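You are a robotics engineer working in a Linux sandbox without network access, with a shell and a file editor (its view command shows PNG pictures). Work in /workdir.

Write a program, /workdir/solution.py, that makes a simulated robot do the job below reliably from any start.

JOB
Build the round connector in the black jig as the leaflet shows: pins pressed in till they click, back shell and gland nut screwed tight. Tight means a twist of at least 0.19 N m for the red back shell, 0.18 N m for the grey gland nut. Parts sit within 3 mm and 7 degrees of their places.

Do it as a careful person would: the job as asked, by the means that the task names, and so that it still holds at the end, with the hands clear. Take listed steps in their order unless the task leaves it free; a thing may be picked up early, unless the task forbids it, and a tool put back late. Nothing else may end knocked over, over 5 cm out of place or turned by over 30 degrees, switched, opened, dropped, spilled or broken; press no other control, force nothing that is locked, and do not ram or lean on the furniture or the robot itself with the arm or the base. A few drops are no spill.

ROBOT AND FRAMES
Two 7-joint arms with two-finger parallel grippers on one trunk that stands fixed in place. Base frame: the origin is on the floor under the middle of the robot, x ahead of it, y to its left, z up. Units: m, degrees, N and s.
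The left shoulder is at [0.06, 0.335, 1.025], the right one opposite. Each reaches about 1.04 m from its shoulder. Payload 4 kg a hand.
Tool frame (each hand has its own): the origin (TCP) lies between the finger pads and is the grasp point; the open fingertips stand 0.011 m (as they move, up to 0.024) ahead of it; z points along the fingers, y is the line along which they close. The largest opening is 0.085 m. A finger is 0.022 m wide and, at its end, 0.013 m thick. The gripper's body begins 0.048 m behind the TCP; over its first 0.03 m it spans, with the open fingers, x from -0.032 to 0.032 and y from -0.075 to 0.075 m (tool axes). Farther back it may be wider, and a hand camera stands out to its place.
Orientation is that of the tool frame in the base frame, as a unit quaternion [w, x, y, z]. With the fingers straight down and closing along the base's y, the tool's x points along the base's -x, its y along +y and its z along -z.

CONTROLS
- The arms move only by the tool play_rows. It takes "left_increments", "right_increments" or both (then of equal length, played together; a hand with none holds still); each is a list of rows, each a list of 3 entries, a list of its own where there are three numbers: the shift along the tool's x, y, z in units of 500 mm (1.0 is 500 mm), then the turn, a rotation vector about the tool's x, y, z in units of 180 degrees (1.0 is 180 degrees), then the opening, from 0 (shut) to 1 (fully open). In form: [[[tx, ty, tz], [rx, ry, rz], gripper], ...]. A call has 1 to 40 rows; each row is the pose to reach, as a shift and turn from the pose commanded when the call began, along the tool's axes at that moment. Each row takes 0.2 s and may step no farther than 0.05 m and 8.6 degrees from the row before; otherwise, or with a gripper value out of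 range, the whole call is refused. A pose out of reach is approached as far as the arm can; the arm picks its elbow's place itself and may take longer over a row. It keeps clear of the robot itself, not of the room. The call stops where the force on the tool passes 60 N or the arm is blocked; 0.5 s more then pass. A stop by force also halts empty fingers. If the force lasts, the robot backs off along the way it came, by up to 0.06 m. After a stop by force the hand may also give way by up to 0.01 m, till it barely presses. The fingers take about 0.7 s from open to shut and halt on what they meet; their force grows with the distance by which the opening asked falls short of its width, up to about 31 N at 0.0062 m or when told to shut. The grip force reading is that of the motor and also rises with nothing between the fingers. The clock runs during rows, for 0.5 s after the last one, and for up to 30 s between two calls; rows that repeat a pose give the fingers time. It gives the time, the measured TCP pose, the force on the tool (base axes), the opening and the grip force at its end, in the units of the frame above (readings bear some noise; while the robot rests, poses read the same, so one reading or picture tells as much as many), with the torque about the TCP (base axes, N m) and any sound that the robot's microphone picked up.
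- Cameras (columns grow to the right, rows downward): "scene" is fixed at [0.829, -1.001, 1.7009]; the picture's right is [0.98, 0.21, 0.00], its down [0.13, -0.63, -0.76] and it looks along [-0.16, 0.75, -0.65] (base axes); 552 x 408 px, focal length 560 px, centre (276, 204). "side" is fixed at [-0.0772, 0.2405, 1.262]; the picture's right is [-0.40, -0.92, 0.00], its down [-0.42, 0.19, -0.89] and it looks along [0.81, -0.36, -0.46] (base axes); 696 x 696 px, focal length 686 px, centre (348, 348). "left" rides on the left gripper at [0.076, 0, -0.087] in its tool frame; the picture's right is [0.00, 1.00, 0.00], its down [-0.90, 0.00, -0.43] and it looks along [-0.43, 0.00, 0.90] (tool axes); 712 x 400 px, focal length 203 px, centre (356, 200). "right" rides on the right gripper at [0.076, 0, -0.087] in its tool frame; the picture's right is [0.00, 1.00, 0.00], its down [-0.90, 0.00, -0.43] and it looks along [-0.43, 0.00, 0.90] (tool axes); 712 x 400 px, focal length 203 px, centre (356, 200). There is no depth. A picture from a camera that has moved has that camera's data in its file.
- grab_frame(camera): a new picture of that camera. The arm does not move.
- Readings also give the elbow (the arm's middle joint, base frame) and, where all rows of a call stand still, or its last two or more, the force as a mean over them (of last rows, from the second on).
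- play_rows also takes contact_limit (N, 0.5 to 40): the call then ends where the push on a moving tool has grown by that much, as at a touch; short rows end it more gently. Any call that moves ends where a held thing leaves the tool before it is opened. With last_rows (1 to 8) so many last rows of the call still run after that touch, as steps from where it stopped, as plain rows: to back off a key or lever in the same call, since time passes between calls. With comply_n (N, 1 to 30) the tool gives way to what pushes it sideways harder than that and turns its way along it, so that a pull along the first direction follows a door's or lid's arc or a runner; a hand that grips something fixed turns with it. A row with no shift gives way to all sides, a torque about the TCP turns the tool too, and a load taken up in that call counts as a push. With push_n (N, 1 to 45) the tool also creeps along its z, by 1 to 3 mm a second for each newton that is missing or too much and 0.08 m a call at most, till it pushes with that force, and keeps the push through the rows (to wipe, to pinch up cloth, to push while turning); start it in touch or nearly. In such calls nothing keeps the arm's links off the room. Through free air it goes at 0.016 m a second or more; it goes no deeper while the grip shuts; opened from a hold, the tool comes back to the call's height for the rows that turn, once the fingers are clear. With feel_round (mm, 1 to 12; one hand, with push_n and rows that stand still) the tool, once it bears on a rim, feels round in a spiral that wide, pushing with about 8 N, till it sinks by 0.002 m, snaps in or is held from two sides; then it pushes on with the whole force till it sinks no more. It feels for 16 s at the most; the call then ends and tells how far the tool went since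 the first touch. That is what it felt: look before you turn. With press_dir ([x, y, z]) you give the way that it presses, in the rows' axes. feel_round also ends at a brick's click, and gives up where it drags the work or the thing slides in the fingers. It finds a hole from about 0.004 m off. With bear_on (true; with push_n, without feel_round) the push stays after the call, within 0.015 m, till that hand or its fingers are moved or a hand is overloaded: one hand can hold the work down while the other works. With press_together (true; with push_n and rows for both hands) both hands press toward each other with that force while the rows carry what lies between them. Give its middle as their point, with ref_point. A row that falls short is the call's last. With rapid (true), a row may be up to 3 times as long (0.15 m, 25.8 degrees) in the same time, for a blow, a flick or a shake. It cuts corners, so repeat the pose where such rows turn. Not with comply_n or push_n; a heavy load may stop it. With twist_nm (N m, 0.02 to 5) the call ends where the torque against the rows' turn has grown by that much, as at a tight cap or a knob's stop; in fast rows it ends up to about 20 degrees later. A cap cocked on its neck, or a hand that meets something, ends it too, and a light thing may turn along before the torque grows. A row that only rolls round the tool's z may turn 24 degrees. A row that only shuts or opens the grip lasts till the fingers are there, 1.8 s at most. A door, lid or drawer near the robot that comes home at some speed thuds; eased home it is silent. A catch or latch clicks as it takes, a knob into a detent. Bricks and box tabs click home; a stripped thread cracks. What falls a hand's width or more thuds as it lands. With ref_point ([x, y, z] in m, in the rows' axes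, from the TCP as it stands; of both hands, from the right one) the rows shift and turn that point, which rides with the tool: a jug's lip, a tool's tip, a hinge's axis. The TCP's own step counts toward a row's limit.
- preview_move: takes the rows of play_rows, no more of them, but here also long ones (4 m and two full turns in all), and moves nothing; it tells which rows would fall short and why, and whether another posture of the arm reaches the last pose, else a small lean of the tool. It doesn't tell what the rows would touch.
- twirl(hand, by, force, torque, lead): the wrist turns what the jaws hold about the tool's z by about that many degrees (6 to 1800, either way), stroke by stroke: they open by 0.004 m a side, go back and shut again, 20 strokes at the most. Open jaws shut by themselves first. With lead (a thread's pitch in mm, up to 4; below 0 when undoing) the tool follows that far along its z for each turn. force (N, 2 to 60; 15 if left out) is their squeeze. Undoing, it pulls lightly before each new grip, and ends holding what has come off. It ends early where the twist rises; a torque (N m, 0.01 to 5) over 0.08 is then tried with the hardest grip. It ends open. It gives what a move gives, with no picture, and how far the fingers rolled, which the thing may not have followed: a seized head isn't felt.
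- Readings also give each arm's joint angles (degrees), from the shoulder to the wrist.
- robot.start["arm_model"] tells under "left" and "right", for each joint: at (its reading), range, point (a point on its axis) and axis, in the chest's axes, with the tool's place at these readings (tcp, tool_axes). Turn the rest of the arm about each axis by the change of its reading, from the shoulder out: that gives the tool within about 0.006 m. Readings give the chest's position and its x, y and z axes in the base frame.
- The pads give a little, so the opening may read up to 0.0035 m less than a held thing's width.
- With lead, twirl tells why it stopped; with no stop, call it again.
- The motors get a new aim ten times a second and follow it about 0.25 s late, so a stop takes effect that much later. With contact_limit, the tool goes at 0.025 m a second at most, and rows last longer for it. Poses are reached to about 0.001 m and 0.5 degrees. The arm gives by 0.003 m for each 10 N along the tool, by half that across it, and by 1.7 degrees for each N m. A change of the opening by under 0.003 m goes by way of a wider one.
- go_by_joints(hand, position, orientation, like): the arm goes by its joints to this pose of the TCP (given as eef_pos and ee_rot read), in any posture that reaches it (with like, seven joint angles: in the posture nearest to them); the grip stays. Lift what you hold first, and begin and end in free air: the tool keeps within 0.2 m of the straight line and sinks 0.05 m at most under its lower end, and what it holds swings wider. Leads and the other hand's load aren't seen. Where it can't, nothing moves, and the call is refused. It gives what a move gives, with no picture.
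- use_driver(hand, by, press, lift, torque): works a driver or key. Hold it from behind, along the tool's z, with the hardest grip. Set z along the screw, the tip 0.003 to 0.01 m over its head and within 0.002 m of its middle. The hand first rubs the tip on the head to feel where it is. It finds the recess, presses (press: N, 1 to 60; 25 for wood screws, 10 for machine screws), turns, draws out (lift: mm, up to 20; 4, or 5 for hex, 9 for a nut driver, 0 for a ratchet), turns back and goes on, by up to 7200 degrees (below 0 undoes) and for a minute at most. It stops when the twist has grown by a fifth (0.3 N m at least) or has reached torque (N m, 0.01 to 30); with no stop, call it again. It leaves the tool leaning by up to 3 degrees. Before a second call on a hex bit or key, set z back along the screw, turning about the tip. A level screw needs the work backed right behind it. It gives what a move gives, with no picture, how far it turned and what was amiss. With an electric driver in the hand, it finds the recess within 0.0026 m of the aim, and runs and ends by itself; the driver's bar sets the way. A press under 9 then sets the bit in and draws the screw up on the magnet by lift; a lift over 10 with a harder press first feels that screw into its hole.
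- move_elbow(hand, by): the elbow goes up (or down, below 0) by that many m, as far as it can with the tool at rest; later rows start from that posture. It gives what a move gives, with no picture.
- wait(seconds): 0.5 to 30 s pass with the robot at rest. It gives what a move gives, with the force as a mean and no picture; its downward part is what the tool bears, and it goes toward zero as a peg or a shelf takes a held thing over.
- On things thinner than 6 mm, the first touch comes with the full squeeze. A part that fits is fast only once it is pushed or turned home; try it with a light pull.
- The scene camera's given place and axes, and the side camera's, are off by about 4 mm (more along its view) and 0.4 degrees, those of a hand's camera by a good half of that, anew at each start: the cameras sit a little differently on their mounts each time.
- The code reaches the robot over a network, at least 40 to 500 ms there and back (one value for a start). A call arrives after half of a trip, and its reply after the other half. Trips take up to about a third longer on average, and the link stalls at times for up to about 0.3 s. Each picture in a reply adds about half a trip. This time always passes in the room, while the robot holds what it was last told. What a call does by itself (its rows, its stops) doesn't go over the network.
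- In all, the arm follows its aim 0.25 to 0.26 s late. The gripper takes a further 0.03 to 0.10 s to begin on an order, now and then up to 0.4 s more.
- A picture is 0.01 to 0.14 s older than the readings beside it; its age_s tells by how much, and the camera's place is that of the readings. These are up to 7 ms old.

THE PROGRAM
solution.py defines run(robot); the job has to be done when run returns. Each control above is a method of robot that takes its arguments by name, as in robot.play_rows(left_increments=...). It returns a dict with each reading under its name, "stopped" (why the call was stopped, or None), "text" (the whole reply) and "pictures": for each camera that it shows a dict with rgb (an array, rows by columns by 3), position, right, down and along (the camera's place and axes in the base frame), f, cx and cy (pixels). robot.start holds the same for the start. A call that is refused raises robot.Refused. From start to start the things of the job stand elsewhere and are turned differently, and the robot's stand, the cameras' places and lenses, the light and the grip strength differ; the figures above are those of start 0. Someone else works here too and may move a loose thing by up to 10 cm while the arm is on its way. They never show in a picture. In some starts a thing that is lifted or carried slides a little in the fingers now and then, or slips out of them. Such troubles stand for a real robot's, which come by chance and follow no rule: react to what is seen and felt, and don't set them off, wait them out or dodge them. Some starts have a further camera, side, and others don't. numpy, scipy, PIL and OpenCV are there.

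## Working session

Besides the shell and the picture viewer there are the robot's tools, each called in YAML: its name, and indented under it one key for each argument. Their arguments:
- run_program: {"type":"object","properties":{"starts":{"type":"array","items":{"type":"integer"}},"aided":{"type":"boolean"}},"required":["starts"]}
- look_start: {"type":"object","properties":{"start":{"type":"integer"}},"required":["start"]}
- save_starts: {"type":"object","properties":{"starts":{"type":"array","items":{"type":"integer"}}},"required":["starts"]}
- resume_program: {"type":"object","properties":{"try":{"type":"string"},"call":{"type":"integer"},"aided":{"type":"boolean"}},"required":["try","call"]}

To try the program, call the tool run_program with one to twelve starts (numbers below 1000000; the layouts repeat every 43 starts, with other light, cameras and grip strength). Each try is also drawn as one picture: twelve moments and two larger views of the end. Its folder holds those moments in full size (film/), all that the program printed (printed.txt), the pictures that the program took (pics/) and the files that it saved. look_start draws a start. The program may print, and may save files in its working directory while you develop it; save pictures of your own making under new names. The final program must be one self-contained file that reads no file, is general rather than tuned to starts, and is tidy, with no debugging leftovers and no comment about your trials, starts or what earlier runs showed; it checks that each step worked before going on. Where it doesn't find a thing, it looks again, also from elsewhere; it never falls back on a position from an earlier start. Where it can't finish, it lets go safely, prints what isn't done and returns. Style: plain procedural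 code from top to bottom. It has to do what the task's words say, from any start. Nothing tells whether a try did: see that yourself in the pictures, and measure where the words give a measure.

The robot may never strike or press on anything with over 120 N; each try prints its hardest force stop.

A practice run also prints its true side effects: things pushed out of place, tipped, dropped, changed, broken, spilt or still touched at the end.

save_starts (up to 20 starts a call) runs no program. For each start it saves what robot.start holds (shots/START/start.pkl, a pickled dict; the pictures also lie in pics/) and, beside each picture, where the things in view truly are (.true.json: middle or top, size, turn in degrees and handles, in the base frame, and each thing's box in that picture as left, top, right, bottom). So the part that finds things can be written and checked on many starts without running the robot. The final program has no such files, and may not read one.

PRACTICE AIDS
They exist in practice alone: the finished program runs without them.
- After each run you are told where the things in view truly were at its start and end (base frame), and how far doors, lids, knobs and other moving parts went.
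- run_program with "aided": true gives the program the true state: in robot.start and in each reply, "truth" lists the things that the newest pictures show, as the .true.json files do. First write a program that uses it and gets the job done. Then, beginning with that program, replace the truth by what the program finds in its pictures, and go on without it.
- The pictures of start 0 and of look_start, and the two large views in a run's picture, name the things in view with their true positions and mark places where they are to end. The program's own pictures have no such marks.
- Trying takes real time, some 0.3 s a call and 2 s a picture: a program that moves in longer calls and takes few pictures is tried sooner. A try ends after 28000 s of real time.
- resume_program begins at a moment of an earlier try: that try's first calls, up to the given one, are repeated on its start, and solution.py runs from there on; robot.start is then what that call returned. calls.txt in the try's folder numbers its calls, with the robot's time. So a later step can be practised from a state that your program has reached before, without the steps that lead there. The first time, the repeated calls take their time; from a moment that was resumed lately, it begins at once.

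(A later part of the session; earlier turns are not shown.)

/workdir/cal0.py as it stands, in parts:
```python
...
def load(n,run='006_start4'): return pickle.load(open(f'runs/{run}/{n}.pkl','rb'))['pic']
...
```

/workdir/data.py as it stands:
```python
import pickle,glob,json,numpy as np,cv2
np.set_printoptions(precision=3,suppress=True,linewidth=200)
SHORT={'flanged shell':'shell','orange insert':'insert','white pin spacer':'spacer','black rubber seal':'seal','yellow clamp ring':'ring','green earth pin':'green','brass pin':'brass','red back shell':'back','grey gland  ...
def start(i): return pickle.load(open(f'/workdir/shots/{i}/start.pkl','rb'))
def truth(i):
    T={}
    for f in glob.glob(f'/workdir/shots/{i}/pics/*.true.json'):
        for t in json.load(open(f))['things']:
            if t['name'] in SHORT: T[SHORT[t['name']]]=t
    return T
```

View /workdir/tmp/a.png

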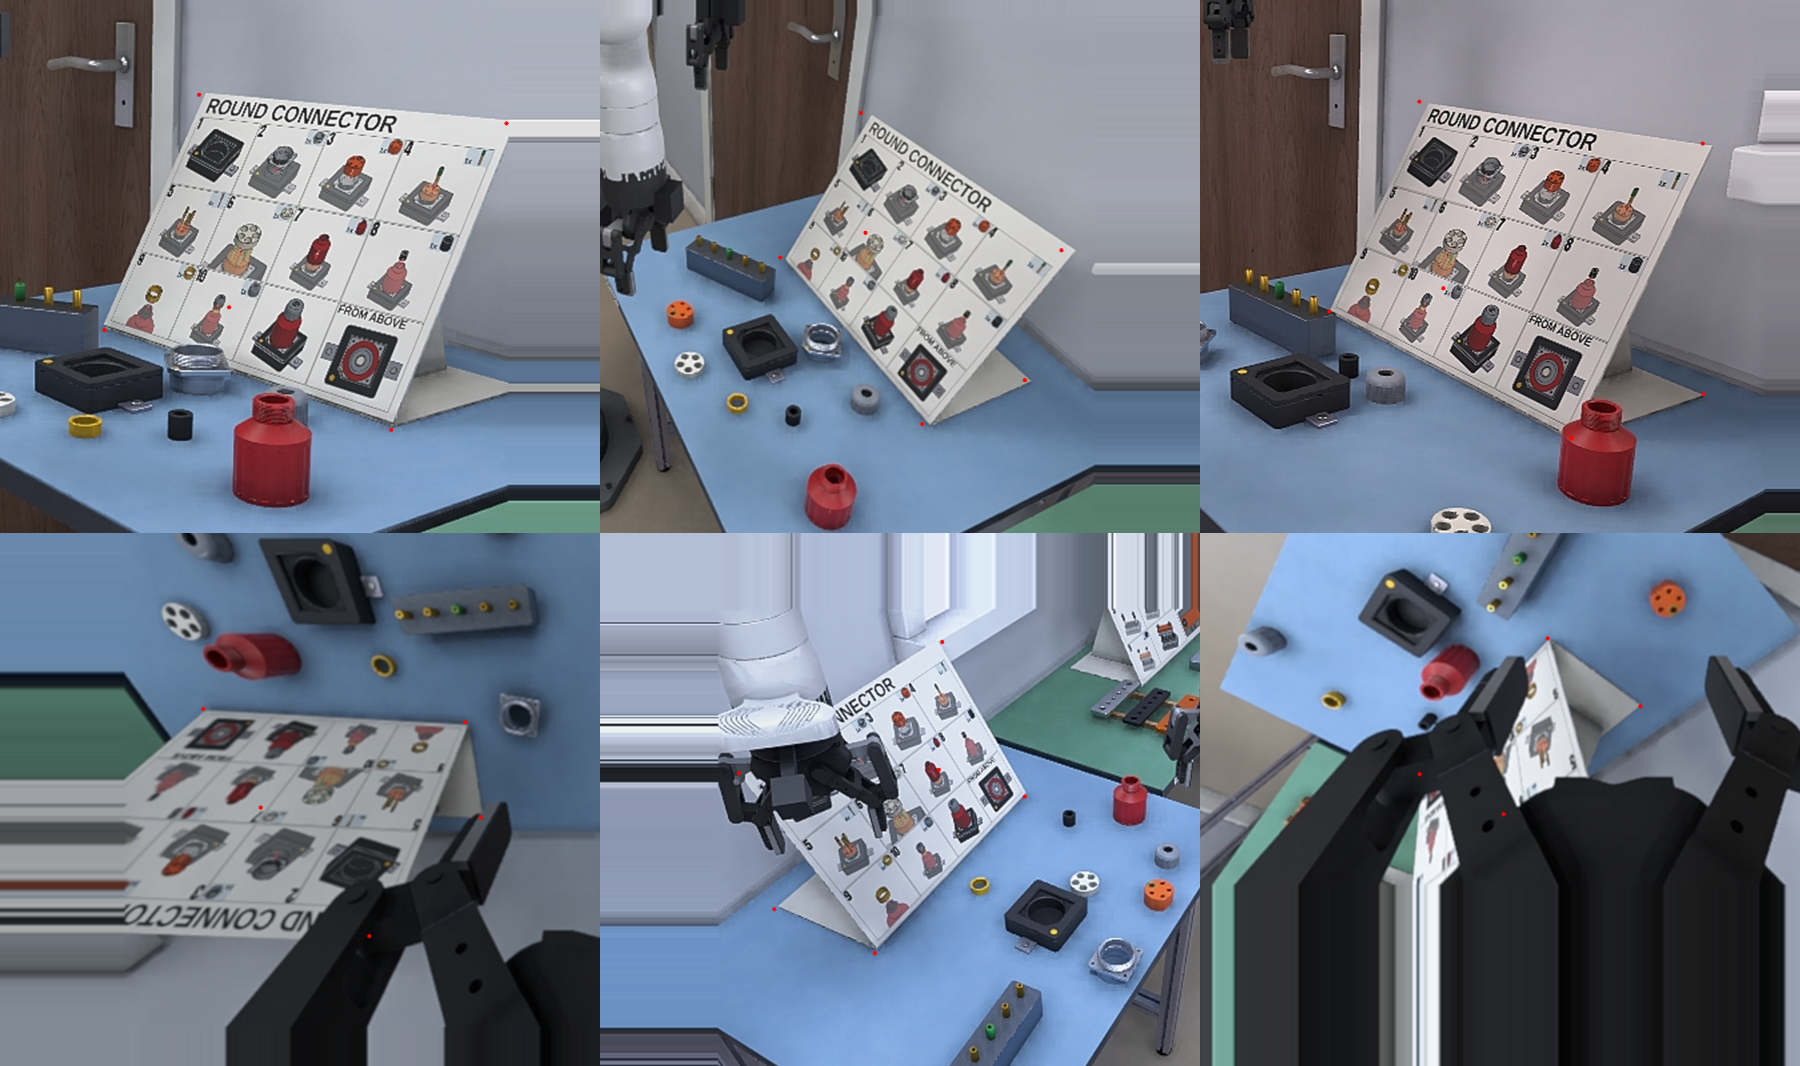

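```bash
mkdir -p /workdir/src; cd /workdir; cat > src/a_head.py <<'E'
"""Build the round connector in the black jig, in the order of the leaflet.

Every part is found in the pictures, measured closely with a hand camera, picked up,
measured again in the hand, set into its place by feel and checked before the next one.
Units are m, degrees and N. A pose is a 4 x 4 matrix; a part's frame has its origin in the
middle of its foot and z up.
"""
import cv2
import numpy as np
from scipy.ndimage import gaussian_filter1d
from scipy.optimize import least_squares
from scipy.spatial.transform import Rotation

HANDS = ("left", "right")
UP = np.array([0.0, 0.0, 1.0])
S = {}  # what the program knows of the robot and the bench


class Trouble(Exception):
    """A step did not work."""


# ---------------------------------------------------------------- poses

def frame(p=(0, 0, 0), R=None):
    T = np.eye(4)
    T[:3, 3] = p
    if R is not None:
        T[:3, :3] = R
    return T


def turn(axis, angle):
    return Rotation.from_euler(axis, angle, degrees=True).as_matrix()


def upright(p, yaw):
    return frame(p, turn("z", yaw))


def tool_pose(p, yaw, lean=0.0):
    """Fingers down, turned by yaw; lean swings the camera's side of the hand upward."""
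    return frame(p, turn("z", yaw) @ np.diag([-1.0, 1.0, -1.0]) @ turn("y", lean))


def shifted(T, d):
    return frame(T[:3, 3] + np.asarray(d, float), T[:3, :3])


def nudged(T, v):
    """T after a shift v[:3] and a turn v[3:] (radians), both in its own axes."""
    return T @ frame(v[:3], Rotation.from_rotvec(v[3:6]).as_matrix())


def carry(T, X):
    return X @ T[:3, :3].T + T[:3, 3]


def heading(T):
    """Yaw of a part or of the tool, read from its y axis."""
    return np.degrees(np.arctan2(-T[0, 1], T[1, 1]))


def slant(T):
    return np.degrees(np.arccos(min(1.0, abs(T[2, 2]))))


def wrap(angle, period=360.0):
    return (angle + period / 2) % period - period / 2


def along(angle):
    return np.array([np.cos(np.radians(angle)), np.sin(np.radians(angle)), 0.0])


def bearing(d):
    return np.degrees(np.arctan2(d[1], d[0]))


def apart(A, B):
    """Level distance between two poses."""
    return float(np.linalg.norm(A[:2, 3] - B[:2, 3]))


# ---------------------------------------------------------------- the hand

CAMERA_AXES = np.array([[0.0, -0.9027, -0.4303], [1.0, 0.0, 0.0], [0.0, -0.4303, 0.9027]])
CAMERA = frame((0.0757, 0.0, -0.087), Rotation.from_matrix(CAMERA_AXES).as_matrix())
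FULL_OPENING = 0.085


def fingertip(width):
    """How far the fingertips stand ahead of the TCP at this opening."""
    return np.sqrt(0.0575 ** 2 - (width / 2 - 0.0055) ** 2) - 0.0331


def box_corners(xs, ys, zs):
    return np.array([(x, y, z) for x in xs for y in ys for z in zs])

E
cat > src/c_see.py <<'E'
# ---------------------------------------------------------------- pictures

def make_view(camera, picture, reading):
    """A picture with its camera's pose; for a hand camera also the tool's pose and opening."""
    axes = np.array([picture["right"], picture["down"], picture["along"]], float).T
    pose = frame(picture["position"], Rotation.from_matrix(axes).as_matrix())
    view = {"camera": camera, "rgb": np.asarray(picture["rgb"], np.float32)[..., :3], "pose": pose,
            "f": picture["f"], "centre": np.array([picture["cx"], picture["cy"]]) - 0.5}
    view["clear"] = np.ones(view["rgb"].shape[:2], np.float32)
    if camera in HANDS:
        seen = (pose @ np.linalg.inv(CAMERA))[:3, 3] - np.array(reading[camera + "_eef_pos"])
        S["offsets"][camera].append(seen)
        view["pose"] = shifted(pose, -np.median(S["offsets"][camera], axis=0))
        view["tool"] = view["pose"] @ np.linalg.inv(CAMERA)
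        mask_hand(view, reading[camera + "_width"])
    return view


def camera_pose(view, mount=None):
    if view["camera"] not in HANDS:
        return view["pose"]
    return nudged(view["pose"], S["mount"][view["camera"]] if mount is None else mount)


def project(view, X, mount=None):
    """Pixels of base points; those behind the camera land far outside."""
    T = camera_pose(view, mount)
    q = (X - T[:3, 3]) @ T[:3, :3]
    return q[..., :2] / np.maximum(q[..., 2:], 1e-4) * view["f"] + view["centre"]


def sample(image, uv):
    uv = np.clip(uv, -9, 2000).astype(np.float32)
    flat = uv.reshape(-1, 1, 2) if uv.ndim != 3 else uv
    out = cv2.remap(image, flat[..., 0], flat[..., 1], cv2.INTER_LINEAR)
    return out.reshape(uv.shape[:-1] + image.shape[2:])


def mask_hand(view, width):
    """Blank the pixels that show the hand itself."""
    tip, y = fingertip(width), width / 2
    for side in (1, -1):
        for box in (((-0.012, 0.012), (y, y + 0.017), (tip - 0.040, tip + 0.001)),
                    ((-0.020, 0.020), (y, y + 0.036), (tip - 0.058, tip - 0.034)),
                    ((-0.022, 0.022), (0.0, 0.080), (-0.080, -0.046)),
                    ((-0.018, 0.018), (y + 0.02, 0.080), (-0.080, tip - 0.036))):
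            corners = box_corners(*box) * (1, side, 1)
            uv = np.round(project(view, carry(view["tool"], corners))).astype(np.int32)
            cv2.fillConvexPoly(view["clear"], cv2.convexHull(uv), 0.0)


# ---------------------------------------------------------------- finding things by colour

def ramp(x, low, high):
    return np.clip((x - low) / (high - low), 0, 1)


def colour_maps(view):
    """How well each pixel fits each colour, judged against the blue of the bench."""
    if "maps" not in view:
        log = np.log(view["rgb"] + 4)
        blue = (log[..., 2] - log[..., 0] > 0.3) & (log[..., 2] - log[..., 1] > 0.08) & (log[..., 2] > 4.3)
        if blue.mean() < 0.005:
            view["clear"] = view["clear"] * 0
            blue[:] = True
        log = log - np.median(log[blue], axis=0)
        g, a, b = log[..., 1], log[..., 0] - log[..., 1], log[..., 2] - log[..., 1]
        view["maps"] = {
            "bench": ramp(a - b, 0.2, 0.1) * ramp(g, -0.9, -0.6),
            "black": ramp(g, -0.5, -0.8) * ramp(np.abs(a - 0.15), 0.45, 0.3) * ramp(b, -0.6, -0.4),
            "orange": ramp(a, 0.5, 0.7) * ramp(b, -0.35, -0.5),
            "red": ramp(a, 0.5, 0.75) * ramp(b, -0.45, -0.3),
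            "yellow": ramp(b, -0.35, -0.6) * ramp(a, 0.05, 0.2) * ramp(a, 0.7, 0.55),
            "green": ramp(a, -0.1, -0.35) * ramp(b, -0.3, -0.5),
            "white": ramp(g, 0.1, 0.25) * ramp(a - b, 0.26, 0.36) * ramp(a - b, 0.75, 0.6),
            "paper": ramp(g, -0.2, 0.05) * ramp(a - b, 0.3, 0.4) * ramp(a - b, 0.75, 0.6),
            "grey": ramp(a - b, 0.12, 0.22) * ramp(a - b, 0.6, 0.45) * ramp(g, -0.8, -0.55),
            "dark": ramp(g, -0.15, -0.5),
        }
    return view["maps"]


def floor_plan(centre, half, cell):
    xs = np.arange(centre[0] - half[0], centre[0] + half[0], cell)
    ys = np.arange(centre[1] - half[1], centre[1] + half[1], cell)
    x, y = np.meshgrid(xs, ys)
    return {"points": np.dstack([x, y, 0 * x]), "cell": cell, "layers": {}}


def layer(plan, views, colour, z, best=False):
    """A colour's map over the level plane at z: the views' mean, or the most that any shows."""
    key = (colour, z, best)
    if key not in plan["layers"]:
        X = plan["points"] + z * UP
        total, weights, most = 0.0, 0.0, 0.0
        for view in views:
            maps = colour_maps(view)
            uv = project(view, X)
            ray = camera_pose(view)[:3, 3] - X
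            clear = sample(view["clear"], uv)
            weight = clear * np.minimum(view["f"] * np.maximum(ray[..., 2], 0) / (ray ** 2).sum(-1), 700)
            value = sample(maps[colour], uv)
            total, weights, most = total + weight * value, weights + weight, np.maximum(most, clear * value)
        plan["layers"][key] = (most if best else total / (weights + 10)).astype(np.float32)
    return plan["layers"][key]


def band(r0, r1):
    r, a = np.meshgrid(np.linspace(r0, r1, 8), np.radians(np.arange(0, 360, 5)))
    return np.column_stack([(r * np.cos(a)).ravel(), (r * np.sin(a)).ravel()])


def strip(xs, ys):
    return np.array([(x, y) for x in xs for y in ys])


# Each entry: colour, height, whether one view is enough, where on the thing, weight.
LOOKS = {
    "jig": [("black", 0.028, False, band(0.010, 0.042), 0.8), ("bench", 0.028, True, band(0.070, 0.076), 0.2)],
    "back": [("red", 0.040, False, band(0.005, 0.027), 0.8), ("bench", 0.040, True, band(0.035, 0.040), 0.2)],
    "insert": [("orange", 0.022, False, band(0.003, 0.020), 0.8), ("bench", 0.022, True, band(0.027, 0.032), 0.2)],
    "spacer": [("white", 0.012, False, band(0.0, 0.007), 0.5), ("white", 0.012, False, band(0.008, 0.021), 0.4),
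               ("bench", 0.012, True, band(0.027, 0.032), 0.6), ("white", 0.012, False, band(0.027, 0.034), -0.5),
               ("bench", 0.010, False, band(0.0, 0.020), -0.3)],
    "ring": [("yellow", 0.009, False, band(0.011, 0.015), 1.0), ("bench", 0.010, True, band(0.020, 0.025), 0.3),
             ("yellow", 0.009, False, band(0.020, 0.026), -0.5)],
    "shell": [("grey", 0.026, False, band(0.024, 0.030), 0.7), ("dark", 0.026, False, band(0.0, 0.016), 0.4),
              ("bench", 0.026, True, band(0.045, 0.049), 0.3), ("grey", 0.026, False, band(0.044, 0.052), -0.4),
              ("bench", 0.026, False, band(0.022, 0.029), -0.4)],
    "nut": [("grey", 0.022, False, band(0.010, 0.018), 0.5), ("dark", 0.026, False, band(0.0, 0.005), 0.3),
            ("bench", 0.022, True, band(0.025, 0.030), 0.4), ("grey", 0.022, False, band(0.026, 0.032), -0.4),
            ("bench", 0.018, False, band(0.0, 0.017), -0.4)],
    "seal": [("black", 0.014, False, band(0.0, 0.009), 0.7), ("bench", 0.014, True, band(0.016, 0.021), 0.4),
             ("black", 0.014, False, band(0.020, 0.028), -0.7)],
    "earth": [("green", 0.062, False, band(0.0, 0.005), 1.0), ("green", 0.062, False, band(0.011, 0.018), -1.0)],
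    "rack": [("bench", 0.040, False, strip(np.linspace(-0.08, 0.08, 40), (-0.015, 0, 0.015)), -0.5),
             ("yellow", 0.060, False, strip((-0.068, -0.034, 0.034, 0.068), (-0.002, 0, 0.002)), 1.0)],
    "leaflet": [("paper", 0.010, False, strip(np.linspace(-0.2, 0.2, 50), (-0.089,)), 0.3),
                ("paper", 0.090, False, strip(np.linspace(-0.2, 0.2, 50), (-0.043,)), 0.2),
                ("paper", 0.170, False, strip(np.linspace(-0.2, 0.2, 50), (0.003,)), 0.2),
                ("bench", 0.0, True, strip(np.linspace(-0.2, 0.2, 50), (-0.105, -0.112)), 0.3),
                ("bench", 0.010, True, strip(np.linspace(-0.2, 0.2, 50), (-0.089,)), -0.3),
                ("bench", 0.010, True, strip((-0.225, -0.217, 0.217, 0.225), (-0.089,)), 0.15),
                ("bench", 0.010, True, strip((-0.203, -0.195, 0.195, 0.203), (-0.089,)), -0.15)],
}


def score_map(plan, views, kind, yaw=0.0):
    score = 0.0
    for colour, height, best, where, weight in LOOKS[kind]:
        cells = np.round(where @ turn("z", yaw)[:2, :2].T / plan["cell"]).astype(int)
        n = np.abs(cells).max()
        kernel = np.zeros((2 * n + 1, 2 * n + 1), np.float32)
        np.add.at(kernel, (cells[:, 1] + n, cells[:, 0] + n), weight / len(cells))
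        image = layer(plan, views, colour, S["bench"] + height, best)
        score = score + cv2.filter2D(image, -1, kernel, borderType=cv2.BORDER_CONSTANT)
    return score


def best_spot(plan, views, kind, allowed, yaws=(0.0,)):
    """The pose on the bench that looks most like this kind of thing, and its score."""
    best = (None, -np.inf)
    for yaw in yaws:
        score = np.where(allowed, score_map(plan, views, kind, yaw), -9)
        cell = np.unravel_index(score.argmax(), score.shape)
        if score[cell] > best[1]:
            best = (upright(plan["points"][cell] + S["bench"] * UP, yaw), float(score[cell]))
    return best


def bench_height(views):
    """The level at which the views agree best on where the blue top is."""
    plan = floor_plan((0.65, -0.1), (0.55, 0.7), 0.006)
    heights, errors = np.arange(0.60, 0.90, 0.005), []
    for z in heights:
        uvs = [project(view, plan["points"] + z * UP) for view in views]
        blue = np.array([sample(colour_maps(v)["bench"], uv) for v, uv in zip(views, uvs)])
        clear = np.array([sample(v["clear"], uv) for v, uv in zip(views, uvs)])
        mean = (blue * clear).sum(0) / (clear.sum(0) + 1e-6)
        errors.append((clear * (blue - mean) ** 2).sum() / (clear * blue).sum())
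    return float(heights[np.argmin(errors)])


def bench_outline(views):
    """Corners of the blue top."""
    plan = floor_plan((0.65, -0.1), (0.7, 0.9), 0.005)
    blue = (layer(plan, views, "bench", S["bench"]) > 0.45).astype(np.uint8)
    count, labels, stats, _ = cv2.connectedComponentsWithStats(cv2.morphologyEx(blue, cv2.MORPH_OPEN, np.ones((5, 5))))
    if count < 2:
        raise Trouble("the bench is not in sight")
    top = plan["points"][labels == 1 + stats[1:, cv2.CC_STAT_AREA].argmax()][:, :2]
    (x, y), size, yaw = cv2.minAreaRect(top.astype(np.float32))
    return upright((x, y, S["bench"]), yaw), np.array(size) / 2


def inside_bench(X):
    """How far these points lie inside the bench's edge."""
    pose, half = S["outline"]
    return (half - np.abs(carry(np.linalg.inv(pose), X)[..., :2])).min(-1)

E
cat > t.py <<'E'
from data import *
import time,sys
exec(open('src/a_head.py').read()); exec(open('src/c_see.py').read())
RAD=dict(jig=.06,back=.035,insert=.025,spacer=.025,ring=.017,shell=.036,nut=.022,seal=.012,earth=0.01)
res={}
for i in range(40):
    d=start(i);T=truth(i); T['earth']=T['green']; t0=time.time()
    S.update(offsets={h:[] for h in HANDS},mount={h:np.zeros(6) for h in HANDS})
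    views=[make_view(c,p,d) for c,p in d['pictures'].items() if c!=sys.argv[1]]
    S['bench']=bench_height(views); t1=time.time()
    S['outline']=bench_outline(views)
    c=S['outline'][0][:3,3]
    plan=floor_plan(c,(0.55,0.55),0.005)
    L,s=best_spot(plan,views,'leaflet',inside_bench(plan['points'])>0,np.arange(-180,0,3.))
    out=f"{i} z={S['bench']:.3f} {S['outline'][1]*2} y{wrap(heading(S['outline'][0]),90):.0f} leaf {s:.2f} "
    if 'leaflet' in T: out+=f"({np.linalg.norm(L[:2,3]-T['leaflet']['centre'][:2])*1000:.0f},{heading(L)-T['leaflet']['yaw']:.0f})"
    plan=floor_plan(c,(0.55,0.55),0.0025); X=plan['points']
    q=carry(np.linalg.inv(L),X); ok=(inside_bench(X)>0)&((np.abs(q[...,0])>0.21)|(q[...,1]<-0.095))
    res[i]={'leaflet':L,'outline':S['outline']}
    for k in ['jig','earth','back','insert','spacer','ring','shell','nut','seal']:
        P,s=best_spot(plan,views,k,ok); res[i][k]=P
        ok2=ok&(np.linalg.norm(X[...,:2]-P[:2,3],axis=-1)>0.04); s2=best_spot(plan,views,k,ok2)[1]
        e=np.linalg.norm(P[:2,3]-T[k]['centre'][:2])*1000 if k in T else 0
        out+=f" {k[:3]} {s:.2f}/{s2:.2f}:{e:.0f}"+('!!!!' if e>8 else '')
        if k=='earth':
            P,s=best_spot(floor_plan(P[:3,3],(0.1,0.1),0.0025),views,'rack',np.pad(np.ones((3,3),bool),40)[:floor_plan(P[:3,3],(0.1,0.1),0.0025)['points'].shape[0],:floor_plan(P[:3,3],(0.1,0.1),0.0025)['points'].shape[1]],np.arange(0,180,2.))
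            out+=f" rack {s:.2f}:{wrap(heading(P)-T['rack']['yaw'],180):.0f}"; res[i]['rack']=P
            q=carry(np.linalg.inv(P),X); ok&=(np.abs(q[...,0])>0.095)|(np.abs(q[...,1])>0.032)
        else: ok&=np.linalg.norm(X[...,:2]-P[:2,3],axis=-1)>RAD[k]+0.01
    print(out,f'{t1-t0:.1f} {time.time()-t1:.1f}',flush=True)
pickle.dump(res,open('tmp/layouts.pkl','wb'))
E
python3 t.py none
```

```text
0 z=0.745 [0.587 0.746] y-45 leaf 0.99  jig 0.94/0.77:0 ear 0.61/0.01:7 rack 0.77:0 bac 0.91/0.67:4 ins 0.88/0.39:8!!!! spa 1.19/0.85:5 rin 0.78/0.41:14!!!! she 1.13/0.56:5 nut 0.86/0.50:8 sea 0.98/0.65:6 2.0 7.7
1 z=0.740 [0.598 0.742] y-45 leaf 0.87 (9,-3) jig 0.95/0.76:0 ear 0.46/0.11:2 rack 0.52:1 bac 0.91/0.66:14!!!! ins 0.88/0.29:1 spa 1.17/0.84:5 rin 0.84/0.43:1 she 1.04/0.71:2 nut 0.91/0.79:6 sea 0.85/0.60:4 1.7 7.1
2 z=0.745 [0.601 0.746] y-45 leaf 1.02 (9,-0) jig 0.97/0.77:0 ear 0.70/0.11:2 rack 0.81:-1 bac 0.90/0.86:27!!!! ins 0.92/0.38:1 spa 1.08/0.86:6 rin 0.92/0.38:1 she 1.14/0.61:1 nut 0.89/0.51:9!!!! sea 0.97/0.56:0 2.2 8.6
3 z=0.745 [0.74  0.585] y0 leaf 0.94 (6,0) jig 0.97/0.75:0 ear 0.45/0.05:4 rack 0.80:0 bac 0.98/0.52:3 ins 0.91/0.42:4 spa 1.19/0.86:3 rin 0.90/0.40:1 she 1.07/0.59:1 nut 0.97/0.46:0 sea 1.01/0.67:3 1.6 8.0
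4 z=0.745 [0.598 0.746] y45 leaf 0.98 (13,-0) jig 0.97/0.77:0 ear 0.60/0.10:3 rack 0.71:-1 bac 0.97/0.79:6 ins 0.87/0.39:1 spa 1.11/0.90:3 rin 0.84/0.45:3 she 0.95/0.56:8 nut 0.84/0.52:5 sea 0.95/0.62:5 1.9 7.1
5 z=0.745 [0.591 0.753] y44 leaf 0.88 (9,1) jig 0.95/0.75:0 ear 0.47/0.12:3 rack 0.61:0 bac 0.98/0.64:6 ins 0.83/0.39:4 spa 1.09/0.89:15!!!! rin 0.82/0.41:10!!!! she 1.02/0.62:8 nut 0.81/0.55:8!!!! sea 0.92/0.69:8!!!! 2.2 8.2
6 z=0.745 [0.601 0.75 ] y-45 leaf 0.94 (9,0) jig 0.97/0.81:0 ear 0.60/0.11:5 rack 0.89:0 bac 0.96/0.59:0 ins 0.89/0.39:5 spa 1.13/0.85:5 rin 0.84/0.40:6 she 1.13/0.58:4 nut 0.86/0.67:4 sea 0.88/0.64:1 2.1 7.4
7 z=0.740 [0.598 0.742] y45 leaf 1.03 (1,2) jig 0.99/0.78:0 ear 0.79/0.04:3 rack 0.94:1 bac 0.97/0.60:3 ins 0.94/0.36:2 spa 1.23/0.82:2 rin 1.01/0.39:7 she 1.08/0.58:1 nut 1.00/0.59:3 sea 0.69/0.61:3 2.0 9.2
8 z=0.745 [0.73 0.59] y0 leaf 0.89 (3,-2) jig 0.91/0.66:0 ear 0.60/0.01:1 rack 0.70:1 bac 0.97/0.54:2 ins 0.75/0.41:2 spa 1.17/0.77:2 rin 0.92/0.45:2 she 1.14/0.61:1 nut 1.04/0.61:3 sea 0.98/0.57:3 2.4 9.5
9 z=0.745 [0.594 0.746] y-45 leaf 0.97  jig 0.97/0.72:0 ear 0.43/0.12:3 rack 0.55:2 bac 0.98/0.55:2 ins 0.88/0.30:5 spa 1.11/0.82:4 rin 0.80/0.45:1 she 1.03/0.56:4 nut 0.94/0.49:2 sea 0.93/0.62:4 2.3 9.1
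10 z=0.740 [0.59  0.746] y-45 leaf 0.85 (8,-1) jig 0.97/0.78:0 ear 0.70/0.54:5 rack 0.91:2 bac 0.89/0.69:11!!!! ins 0.90/0.23:5 spa 1.22/0.96:6 rin 0.96/0.38:5 she 1.17/0.62:5 nut 1.05/0.54:5 sea 1.02/0.62:5 1.9 8.4
11 z=0.750 [0.58  0.735] y-45 leaf 0.98 (8,1) jig 0.95/0.77:0 ear 0.61/0.05:5 rack 0.88:0 bac 0.95/0.64:3 ins 0.89/0.33:1 spa 1.13/0.94:3 rin 0.78/0.39:6 she 1.20/0.50:3 nut 0.91/0.48:3 sea 0.99/0.64:5 2.2 8.0
12 z=0.740 [0.598 0.746] y-45 leaf 0.92  jig 0.97/0.75:0 ear 0.71/0.01:3 rack 0.87:-2 bac 0.90/0.67:1 ins 0.92/0.39:3 spa 1.13/0.72:4 rin 0.97/0.45:4 she 0.91/0.69:2 nut 0.92/0.58:1 sea 1.00/0.62:1 2.0 8.6
13 z=0.745 [0.587 0.75 ] y-45 leaf 1.02 (7,0) jig 0.97/0.76:0 ear 0.78/0.02:4 rack 0.94:0 bac 0.89/0.78:4 ins 0.89/0.36:2 spa 1.15/0.98:3 rin 0.85/0.41:3 she 1.18/0.61:3 nut 0.99/0.53:1 sea 1.00/0.49:3 2.2 8.3
14 z=0.740 [0.735 0.585] y0 leaf 0.95 (2,1) jig 0.98/0.75:0 ear 0.65/0.06:1 rack 0.91:0 bac 0.98/0.67:3 ins 0.90/0.36:1 spa 1.22/0.86:3 rin 1.00/0.38:2 she 1.07/0.53:2 nut 1.03/0.55:1 sea 0.99/0.57:1 2.1 7.3
15 z=0.745 [0.59  0.746] y-45 leaf 0.94 (7,-2) jig 0.96/0.77:0 ear 0.62/0.08:2 rack 0.88:0 bac 0.86/0.84:20!!!! ins 0.89/0.44:2 spa 1.17/0.76:2 rin 0.94/0.42:5 she 1.08/0.57:4 nut 1.00/0.52:3 sea 0.99/0.53:2 2.1 7.7
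16 z=0.735 [0.598 0.742] y-45 leaf 0.98 (3,-0) jig 0.97/0.78:0 ear 0.75/0.03:3 rack 0.77:0 bac 0.96/0.62:3 ins 0.90/0.22:1 spa 1.21/0.80:2 rin 1.11/0.42:3 she 1.02/0.68:5 nut 1.06/0.59:4 sea 1.05/0.62:3 2.2 8.0
17 z=0.740 [0.594 0.742] y-45 leaf 0.85 (6,-0) jig 0.95/0.83:0 ear 0.65/0.15:2 rack 0.75:-1 bac 0.98/0.60:2 ins 0.90/0.40:5 spa 1.24/0.68:4 rin 0.88/0.37:11!!!! she 1.05/0.60:3 nut 1.02/0.56:5 sea 0.97/0.64:3 2.0 8.0
18 z=0.740 [0.591 0.746] y45 leaf 0.96  jig 0.96/0.75:0 ear 0.83/0.11:0 rack 0.91:2 bac 0.93/0.75:1 ins 0.92/0.26:1 spa 1.26/0.71:1 rin 0.97/0.40:1 she 1.14/0.58:2 nut 1.09/0.60:1 sea 1.02/0.62:1 2.1 8.5
19 z=0.740 [0.59  0.739] y-45 leaf 0.97 (7,-2) jig 0.94/0.72:0 ear 0.53/0.01:4 rack 0.62:0 bac 0.98/0.52:3 ins 0.93/0.33:6 spa 1.18/0.81:2 rin 0.92/0.41:1 she 1.18/0.56:1 nut 0.97/0.53:2 sea 1.00/0.59:2 2.0 7.8
20 z=0.740 [0.594 0.742] y-45 leaf 1.07  jig 0.97/0.85:0 ear 0.80/0.00:4 rack 0.90:-1 bac 0.95/0.69:5 ins 0.94/0.41:1 spa 1.28/0.92:2 rin 1.03/0.43:3 she 1.15/0.51:5 nut 1.08/0.53:3 sea 1.01/0.60:3 2.3 7.7
21 z=0.750 [0.75 0.57] y0 leaf 0.86 (13,-3) jig 0.93/0.69:0 ear 0.40/0.03:11!!!! rack 0.44:-1 bac 0.94/0.72:8 ins 0.78/0.54:9!!!! spa 1.07/0.92:4 rin 0.80/0.36:6 she 1.02/0.64:5 nut 0.84/0.56:8 sea 0.90/0.63:3 2.0 8.0
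22 z=0.750 [0.583 0.742] y-45 leaf 1.00  jig 0.96/0.74:0 ear 0.58/0.04:4 rack 0.78:0 bac 0.98/0.62:4 ins 0.90/0.39:5 spa 1.27/0.86:8!!!! rin 0.95/0.45:5 she 1.14/0.72:4 nut 1.06/0.53:5 sea 1.03/0.68:3 2.2 8.0
23 z=0.750 [0.587 0.735] y45 leaf 0.89 (7,1) jig 0.95/0.80:0 ear 0.39/0.23:4 rack 0.54:1 bac 0.95/0.61:4 ins 0.82/0.42:9!!!! spa 0.94/0.86:10!!!! rin 0.77/0.52:9!!!! she 1.06/0.61:6 nut 0.78/0.60:5 sea 0.89/0.62:10!!!! 1.9 7.5
24 z=0.745 [0.598 0.745] y-45 leaf 0.80 (10,1) jig 0.89/0.74:0 ear 0.41/0.11:11!!!! rack 0.47:0 bac 0.91/0.82:2 ins 0.79/0.66:3 spa 0.97/0.77:11!!!! rin 0.95/0.40:9!!!! she 0.90/0.68:5 nut 0.83/0.59:5 sea 0.77/0.63:4 1.9 8.5
25 z=0.745 [0.594 0.746] y-45 leaf 1.03  jig 0.97/0.78:0 ear 0.67/0.00:4 rack 0.87:0 bac 0.92/0.76:5 ins 0.88/0.39:6 spa 1.23/0.78:2 rin 0.89/0.42:2 she 0.94/0.63:3 nut 0.98/0.52:1 sea 1.01/0.65:3 2.3 8.4
26 z=0.745 [0.59  0.746] y-45 leaf 1.05 (8,-1) jig 0.97/0.78:0 ear 0.78/0.10:3 rack 0.90:0 bac 0.97/0.74:5 ins 0.89/0.22:6 spa 1.23/0.76:2 rin 1.06/0.41:4 she 1.10/0.57:1 nut 1.05/0.51:1 sea 1.00/0.66:5 2.3 8.3
27 z=0.750 [0.598 0.75 ] y-45 leaf 0.91 (4,1) jig 0.92/0.82:0 ear 0.53/0.06:4 rack 0.65:1 bac 0.96/0.59:1 ins 0.81/0.36:4 spa 1.03/0.87:5 rin 0.70/0.37:17!!!! she 1.03/0.57:3 nut 0.65/0.46:12!!!! sea 0.80/0.57:2 2.3 8.0
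28 z=0.745 [0.59  0.746] y-45 leaf 0.95 (4,1) jig 0.96/0.78:0 ear 0.71/0.05:5 rack 0.87:0 bac 0.94/0.60:6 ins 0.85/0.40:8 spa 1.10/0.84:6 rin 0.86/0.41:8!!!! she 1.14/0.58:5 nut 0.89/0.49:6 sea 1.00/0.63:7 2.0 8.3
29 z=0.740 [0.59  0.746] y-45 leaf 1.05 (5,1) jig 0.93/0.83:0 ear 0.86/0.04:3 rack 0.96:0 bac 0.98/0.57:0 ins 0.93/0.29:0 spa 1.23/0.86:3 rin 1.14/0.39:1 she 1.11/0.61:3 nut 1.06/0.54:2 sea 1.01/0.65:1 2.0 7.9
30 z=0.740 [0.525 0.741] y-44 leaf 1.02  jig 0.86/0.67:0 ear 0.63/0.01:3 rack 0.74:0 bac 0.94/0.78:8 ins 0.89/0.34:2 spa 1.14/0.75:8 rin 0.90/0.38:6 she 1.06/0.60:5 nut 0.99/0.58:5 sea 0.96/0.60:5 2.0 8.2
31 z=0.745 [0.594 0.746] y-45 leaf 0.96 (7,0) jig 0.90/0.81:0 ear 0.49/0.06:4 rack 0.75:0 bac 0.97/0.61:2 ins 0.86/0.34:5 spa 1.11/0.98:9!!!! rin 0.86/0.37:12!!!! she 1.11/0.58:2 nut 0.75/0.56:9!!!! sea 0.94/0.61:4 2.2 8.5
32 z=0.740 [0.594 0.746] y-45 leaf 1.02 (10,-1) jig 0.97/0.81:0 ear 0.77/0.00:3 rack 0.83:-2 bac 0.92/0.89:37!!!! ins 0.91/0.37:3 spa 1.15/0.88:1 rin 1.11/0.43:4 she 1.09/0.65:4 nut 0.85/0.60:5 sea 0.99/0.49:4 2.1 7.4
33 z=0.745 [0.59  0.746] y-45 leaf 0.99  jig 0.96/0.76:0 ear 0.80/0.03:3 rack 0.95:1 bac 0.96/0.69:4 ins 0.93/0.37:2 spa 1.26/0.78:2 rin 0.96/0.40:3 she 1.04/0.57:2 nut 1.04/0.56:2 sea 0.96/0.57:2 2.0 8.0
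34 z=0.745 [0.591 0.749] y-45 leaf 0.96 (3,-2) jig 0.93/0.69:0 ear 0.55/0.01:4 rack 0.86:-1 bac 0.99/0.55:2 ins 0.84/0.55:2 spa 1.10/0.84:0 rin 0.82/0.43:1 she 1.09/0.55:2 nut 0.94/0.56:1 sea 1.00/0.61:1 2.1 7.3
35 z=0.750 [0.58  0.746] y-45 leaf 0.86 (6,1) jig 0.86/0.73:0 ear 0.41/0.07:8!!!! rack 0.55:-1 bac 0.95/0.61:16!!!! ins 0.86/0.32:5 spa 1.17/0.87:8 rin 0.76/0.40:11!!!! she 1.01/0.76:7 nut 0.82/0.53:14!!!! sea 0.81/0.70:5 2.1 7.2
36 z=0.750 [0.592 0.744] y44 leaf 0.97 (3,1) jig 0.94/0.67:0 ear 0.57/0.06:3 rack 0.78:1 bac 0.86/0.62:5 ins 0.92/0.32:1 spa 1.19/0.82:2 rin 0.88/0.38:2 she 1.13/0.59:1 nut 0.94/0.55:4 sea 1.00/0.66:4 2.1 7.5
37 z=0.745 [0.573 0.742] y-45 leaf 0.98 (3,1) jig 0.96/0.76:0 ear 0.55/0.03:2 rack 0.71:0 bac 0.95/0.65:6 ins 0.90/0.38:2 spa 1.17/1.00:4 rin 0.87/0.39:6 she 1.15/0.63:2 nut 0.88/0.44:3 sea 0.93/0.55:1 2.2 7.7
38 z=0.740 [0.594 0.747] y45 leaf 0.99  jig 0.92/0.71:0 ear 0.74/0.03:1 rack 0.82:1 bac 0.96/0.62:1 ins 0.86/0.27:4 spa 1.17/0.98:2 rin 0.89/0.42:4 she 1.18/0.64:2 nut 1.04/0.55:2 sea 0.99/0.61:4 2.2 7.6
39 z=0.745 [0.59  0.732] y45 leaf 0.92 (8,0) jig 0.98/0.76:0 ear 0.71/0.01:4 rack 0.95:-1 bac 0.92/0.70:8 ins 0.93/0.36:4 spa 1.23/0.84:3 rin 1.00/0.42:4 she 1.21/0.64:2 nut 1.07/0.61:2 sea 1.02/0.70:3 2.1 7.8
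```

```bash
cd /workdir; cat > t.py <<'E'
from data import *
exec(open('src/a_head.py').read())
res=pickle.load(open('tmp/layouts.pkl','rb'))
SH={'L':np.array([.06,.335,1.025]),'R':np.array([.06,-.335,1.025])}
def dist(p,z): return [np.linalg.norm(np.r_[p[:2],z+0.3095]-SH[h]) for h in 'LR']
for i,r in res.items():
    J=r['jig'][:3,3]; lo=dist(J,.80); hi=dist(J,0.92)
    L=np.linalg.inv(r['leaflet']); v=carry(L,J)
    pins=[carry(r['rack'],np.array([s,0,0])) for s in(-.068,.068)]
    pd=np.max([dist(p,.88) for p in pins],axis=0)
    s=f"{i:2d} jig L{lo[0]:.2f}/{hi[0]:.2f} R{lo[1]:.2f}/{hi[1]:.2f} leaf{-v[1]-.096:.2f} pins L{pd[0]:.2f} R{pd[1]:.2f} "
    for k in ['shell','insert','spacer','back','seal','ring','nut']:
        d=dist(r[k][:3,3],.78); ok=[0.27<d[j]<0.72 and hi[j]<0.72 for j in(0,1)]
        if not any(ok): s+=f" {k}({d[0]:.2f},{d[1]:.2f})"
    print(s)
E
python3 t.py
```

```text
 0 jig L0.72/0.75 R0.69/0.72 leaf0.19 pins L0.57 R0.66  spacer(0.70,0.78) back(1.03,0.90) ring(1.01,0.81) nut(0.82,0.76)
 1 jig L0.66/0.69 R0.63/0.65 leaf0.19 pins L0.62 R0.73  spacer(0.93,0.73) back(0.97,0.85) nut(0.72,0.72)
 2 jig L0.60/0.63 R0.71/0.73 leaf0.12 pins L0.48 R0.71  spacer(0.83,0.87) back(0.83,0.78) nut(0.87,0.94)
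 3 jig L0.77/0.80 R0.36/0.41 leaf0.18 pins L0.70 R0.48  seal(0.63,0.26)
 4 jig L0.71/0.73 R0.60/0.63 leaf0.15 pins L0.61 R0.65  back(0.98,0.72) nut(0.88,0.75)
 5 jig L0.66/0.69 R0.59/0.62 leaf0.18 pins L0.53 R0.58  spacer(0.97,0.85) ring(0.87,0.75)
 6 jig L0.58/0.61 R0.66/0.68 leaf0.19 pins L0.43 R0.64  back(0.86,0.76) seal(0.81,0.80)
 7 jig L0.67/0.70 R0.68/0.71 leaf0.16 pins L0.60 R0.73 
 8 jig L0.77/0.80 R0.36/0.41 leaf0.17 pins L0.72 R0.51  shell(0.65,0.25) spacer(0.75,0.23)
 9 jig L0.67/0.70 R0.68/0.70 leaf0.17 pins L0.60 R0.79  seal(0.81,0.82) ring(0.88,0.81)
10 jig L0.66/0.68 R0.58/0.61 leaf0.14 pins L0.63 R0.67 
11 jig L0.61/0.64 R0.62/0.65 leaf0.16 pins L0.57 R0.71  back(0.85,0.77)
12 jig L0.67/0.70 R0.68/0.70 leaf0.14 pins L0.67 R0.77  spacer(0.83,0.74) back(0.95,0.85) ring(0.93,0.78)
13 jig L0.70/0.73 R0.60/0.63 leaf0.14 pins L0.60 R0.67  back(1.03,0.72) seal(0.93,0.79)
14 jig L0.46/0.50 R0.53/0.56 leaf0.19 pins L0.52 R0.72 
15 jig L0.71/0.73 R0.60/0.63 leaf0.10 pins L0.58 R0.63  back(1.02,0.89)
16 jig L0.68/0.70 R0.69/0.71 leaf0.16 pins L0.59 R0.69  back(0.89,0.80) ring(0.99,0.92) nut(0.73,0.80)
17 jig L0.68/0.71 R0.68/0.71 leaf0.20 pins L0.70 R0.78  spacer(0.94,0.72) seal(0.83,0.78) ring(0.76,0.80) nut(0.93,0.84)
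18 jig L0.66/0.69 R0.63/0.66 leaf0.17 pins L0.67 R0.74  spacer(0.74,0.74)
19 jig L0.63/0.65 R0.67/0.69 leaf0.17 pins L0.56 R0.75  seal(0.83,0.83) ring(0.86,0.74)
20 jig L0.72/0.75 R0.65/0.67 leaf0.18 pins L0.63 R0.60  shell(0.84,0.77) spacer(0.94,0.74) back(0.73,0.73)
21 jig L0.60/0.63 R0.41/0.45 leaf0.14 pins L0.50 R0.58 
22 jig L0.75/0.78 R0.62/0.64 leaf0.16 pins L0.65 R0.64  spacer(1.01,0.87) ring(0.80,0.72)
23 jig L0.65/0.67 R0.58/0.61 leaf0.15 pins L0.60 R0.67  spacer(1.02,0.88) seal(0.88,0.73)
24 jig L0.61/0.64 R0.62/0.65 leaf0.16 pins L0.48 R0.70 
25 jig L0.72/0.75 R0.70/0.72 leaf0.17 pins L0.63 R0.65  shell(0.58,0.87) insert(0.52,0.53) spacer(1.04,0.82) back(0.95,0.77) seal(0.72,0.59) ring(0.67,0.59) nut(0.83,0.81)
26 jig L0.60/0.63 R0.71/0.74 leaf0.16 pins L0.49 R0.69  spacer(0.77,0.69) back(0.78,0.79) seal(0.84,0.74)
27 jig L0.65/0.68 R0.58/0.61 leaf0.19 pins L0.52 R0.65  back(0.87,0.74)
28 jig L0.65/0.67 R0.58/0.61 leaf0.16 pins L0.58 R0.67 
29 jig L0.61/0.64 R0.62/0.65 leaf0.18 pins L0.53 R0.73 
30 jig L0.68/0.71 R0.72/0.75 leaf0.20 pins L0.62 R0.83  spacer(0.82,0.85) back(0.78,0.70) ring(0.83,0.79) nut(0.90,0.78)
31 jig L0.61/0.64 R0.62/0.64 leaf0.19 pins L0.49 R0.75  ring(0.93,0.79) nut(0.88,0.83)
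32 jig L0.72/0.75 R0.65/0.68 leaf0.16 pins L0.63 R0.59  back(1.01,0.80) seal(0.87,0.73) ring(1.03,0.88) nut(0.94,0.83)
33 jig L0.76/0.78 R0.62/0.65 leaf0.19 pins L0.74 R0.72  seal(0.96,0.80) ring(0.82,0.76) nut(0.84,0.72)
34 jig L0.65/0.68 R0.59/0.61 leaf0.17 pins L0.58 R0.64 
35 jig L0.62/0.65 R0.66/0.69 leaf0.17 pins L0.50 R0.64  shell(0.76,0.74) back(0.92,0.89) nut(0.88,0.77)
36 jig L0.58/0.61 R0.66/0.69 leaf0.18 pins L0.49 R0.73  back(0.86,0.75) seal(0.73,0.80)
37 jig L0.62/0.64 R0.62/0.65 leaf0.17 pins L0.48 R0.73  seal(0.80,0.74)
38 jig L0.69/0.72 R0.73/0.75 leaf0.17 pins L0.59 R0.82  spacer(0.96,0.81) back(0.87,0.83) seal(0.90,0.72) ring(0.79,0.81) nut(0.79,0.69)
39 jig L0.67/0.70 R0.68/0.71 leaf0.16 pins L0.60 R0.78  back(0.99,0.94)
```

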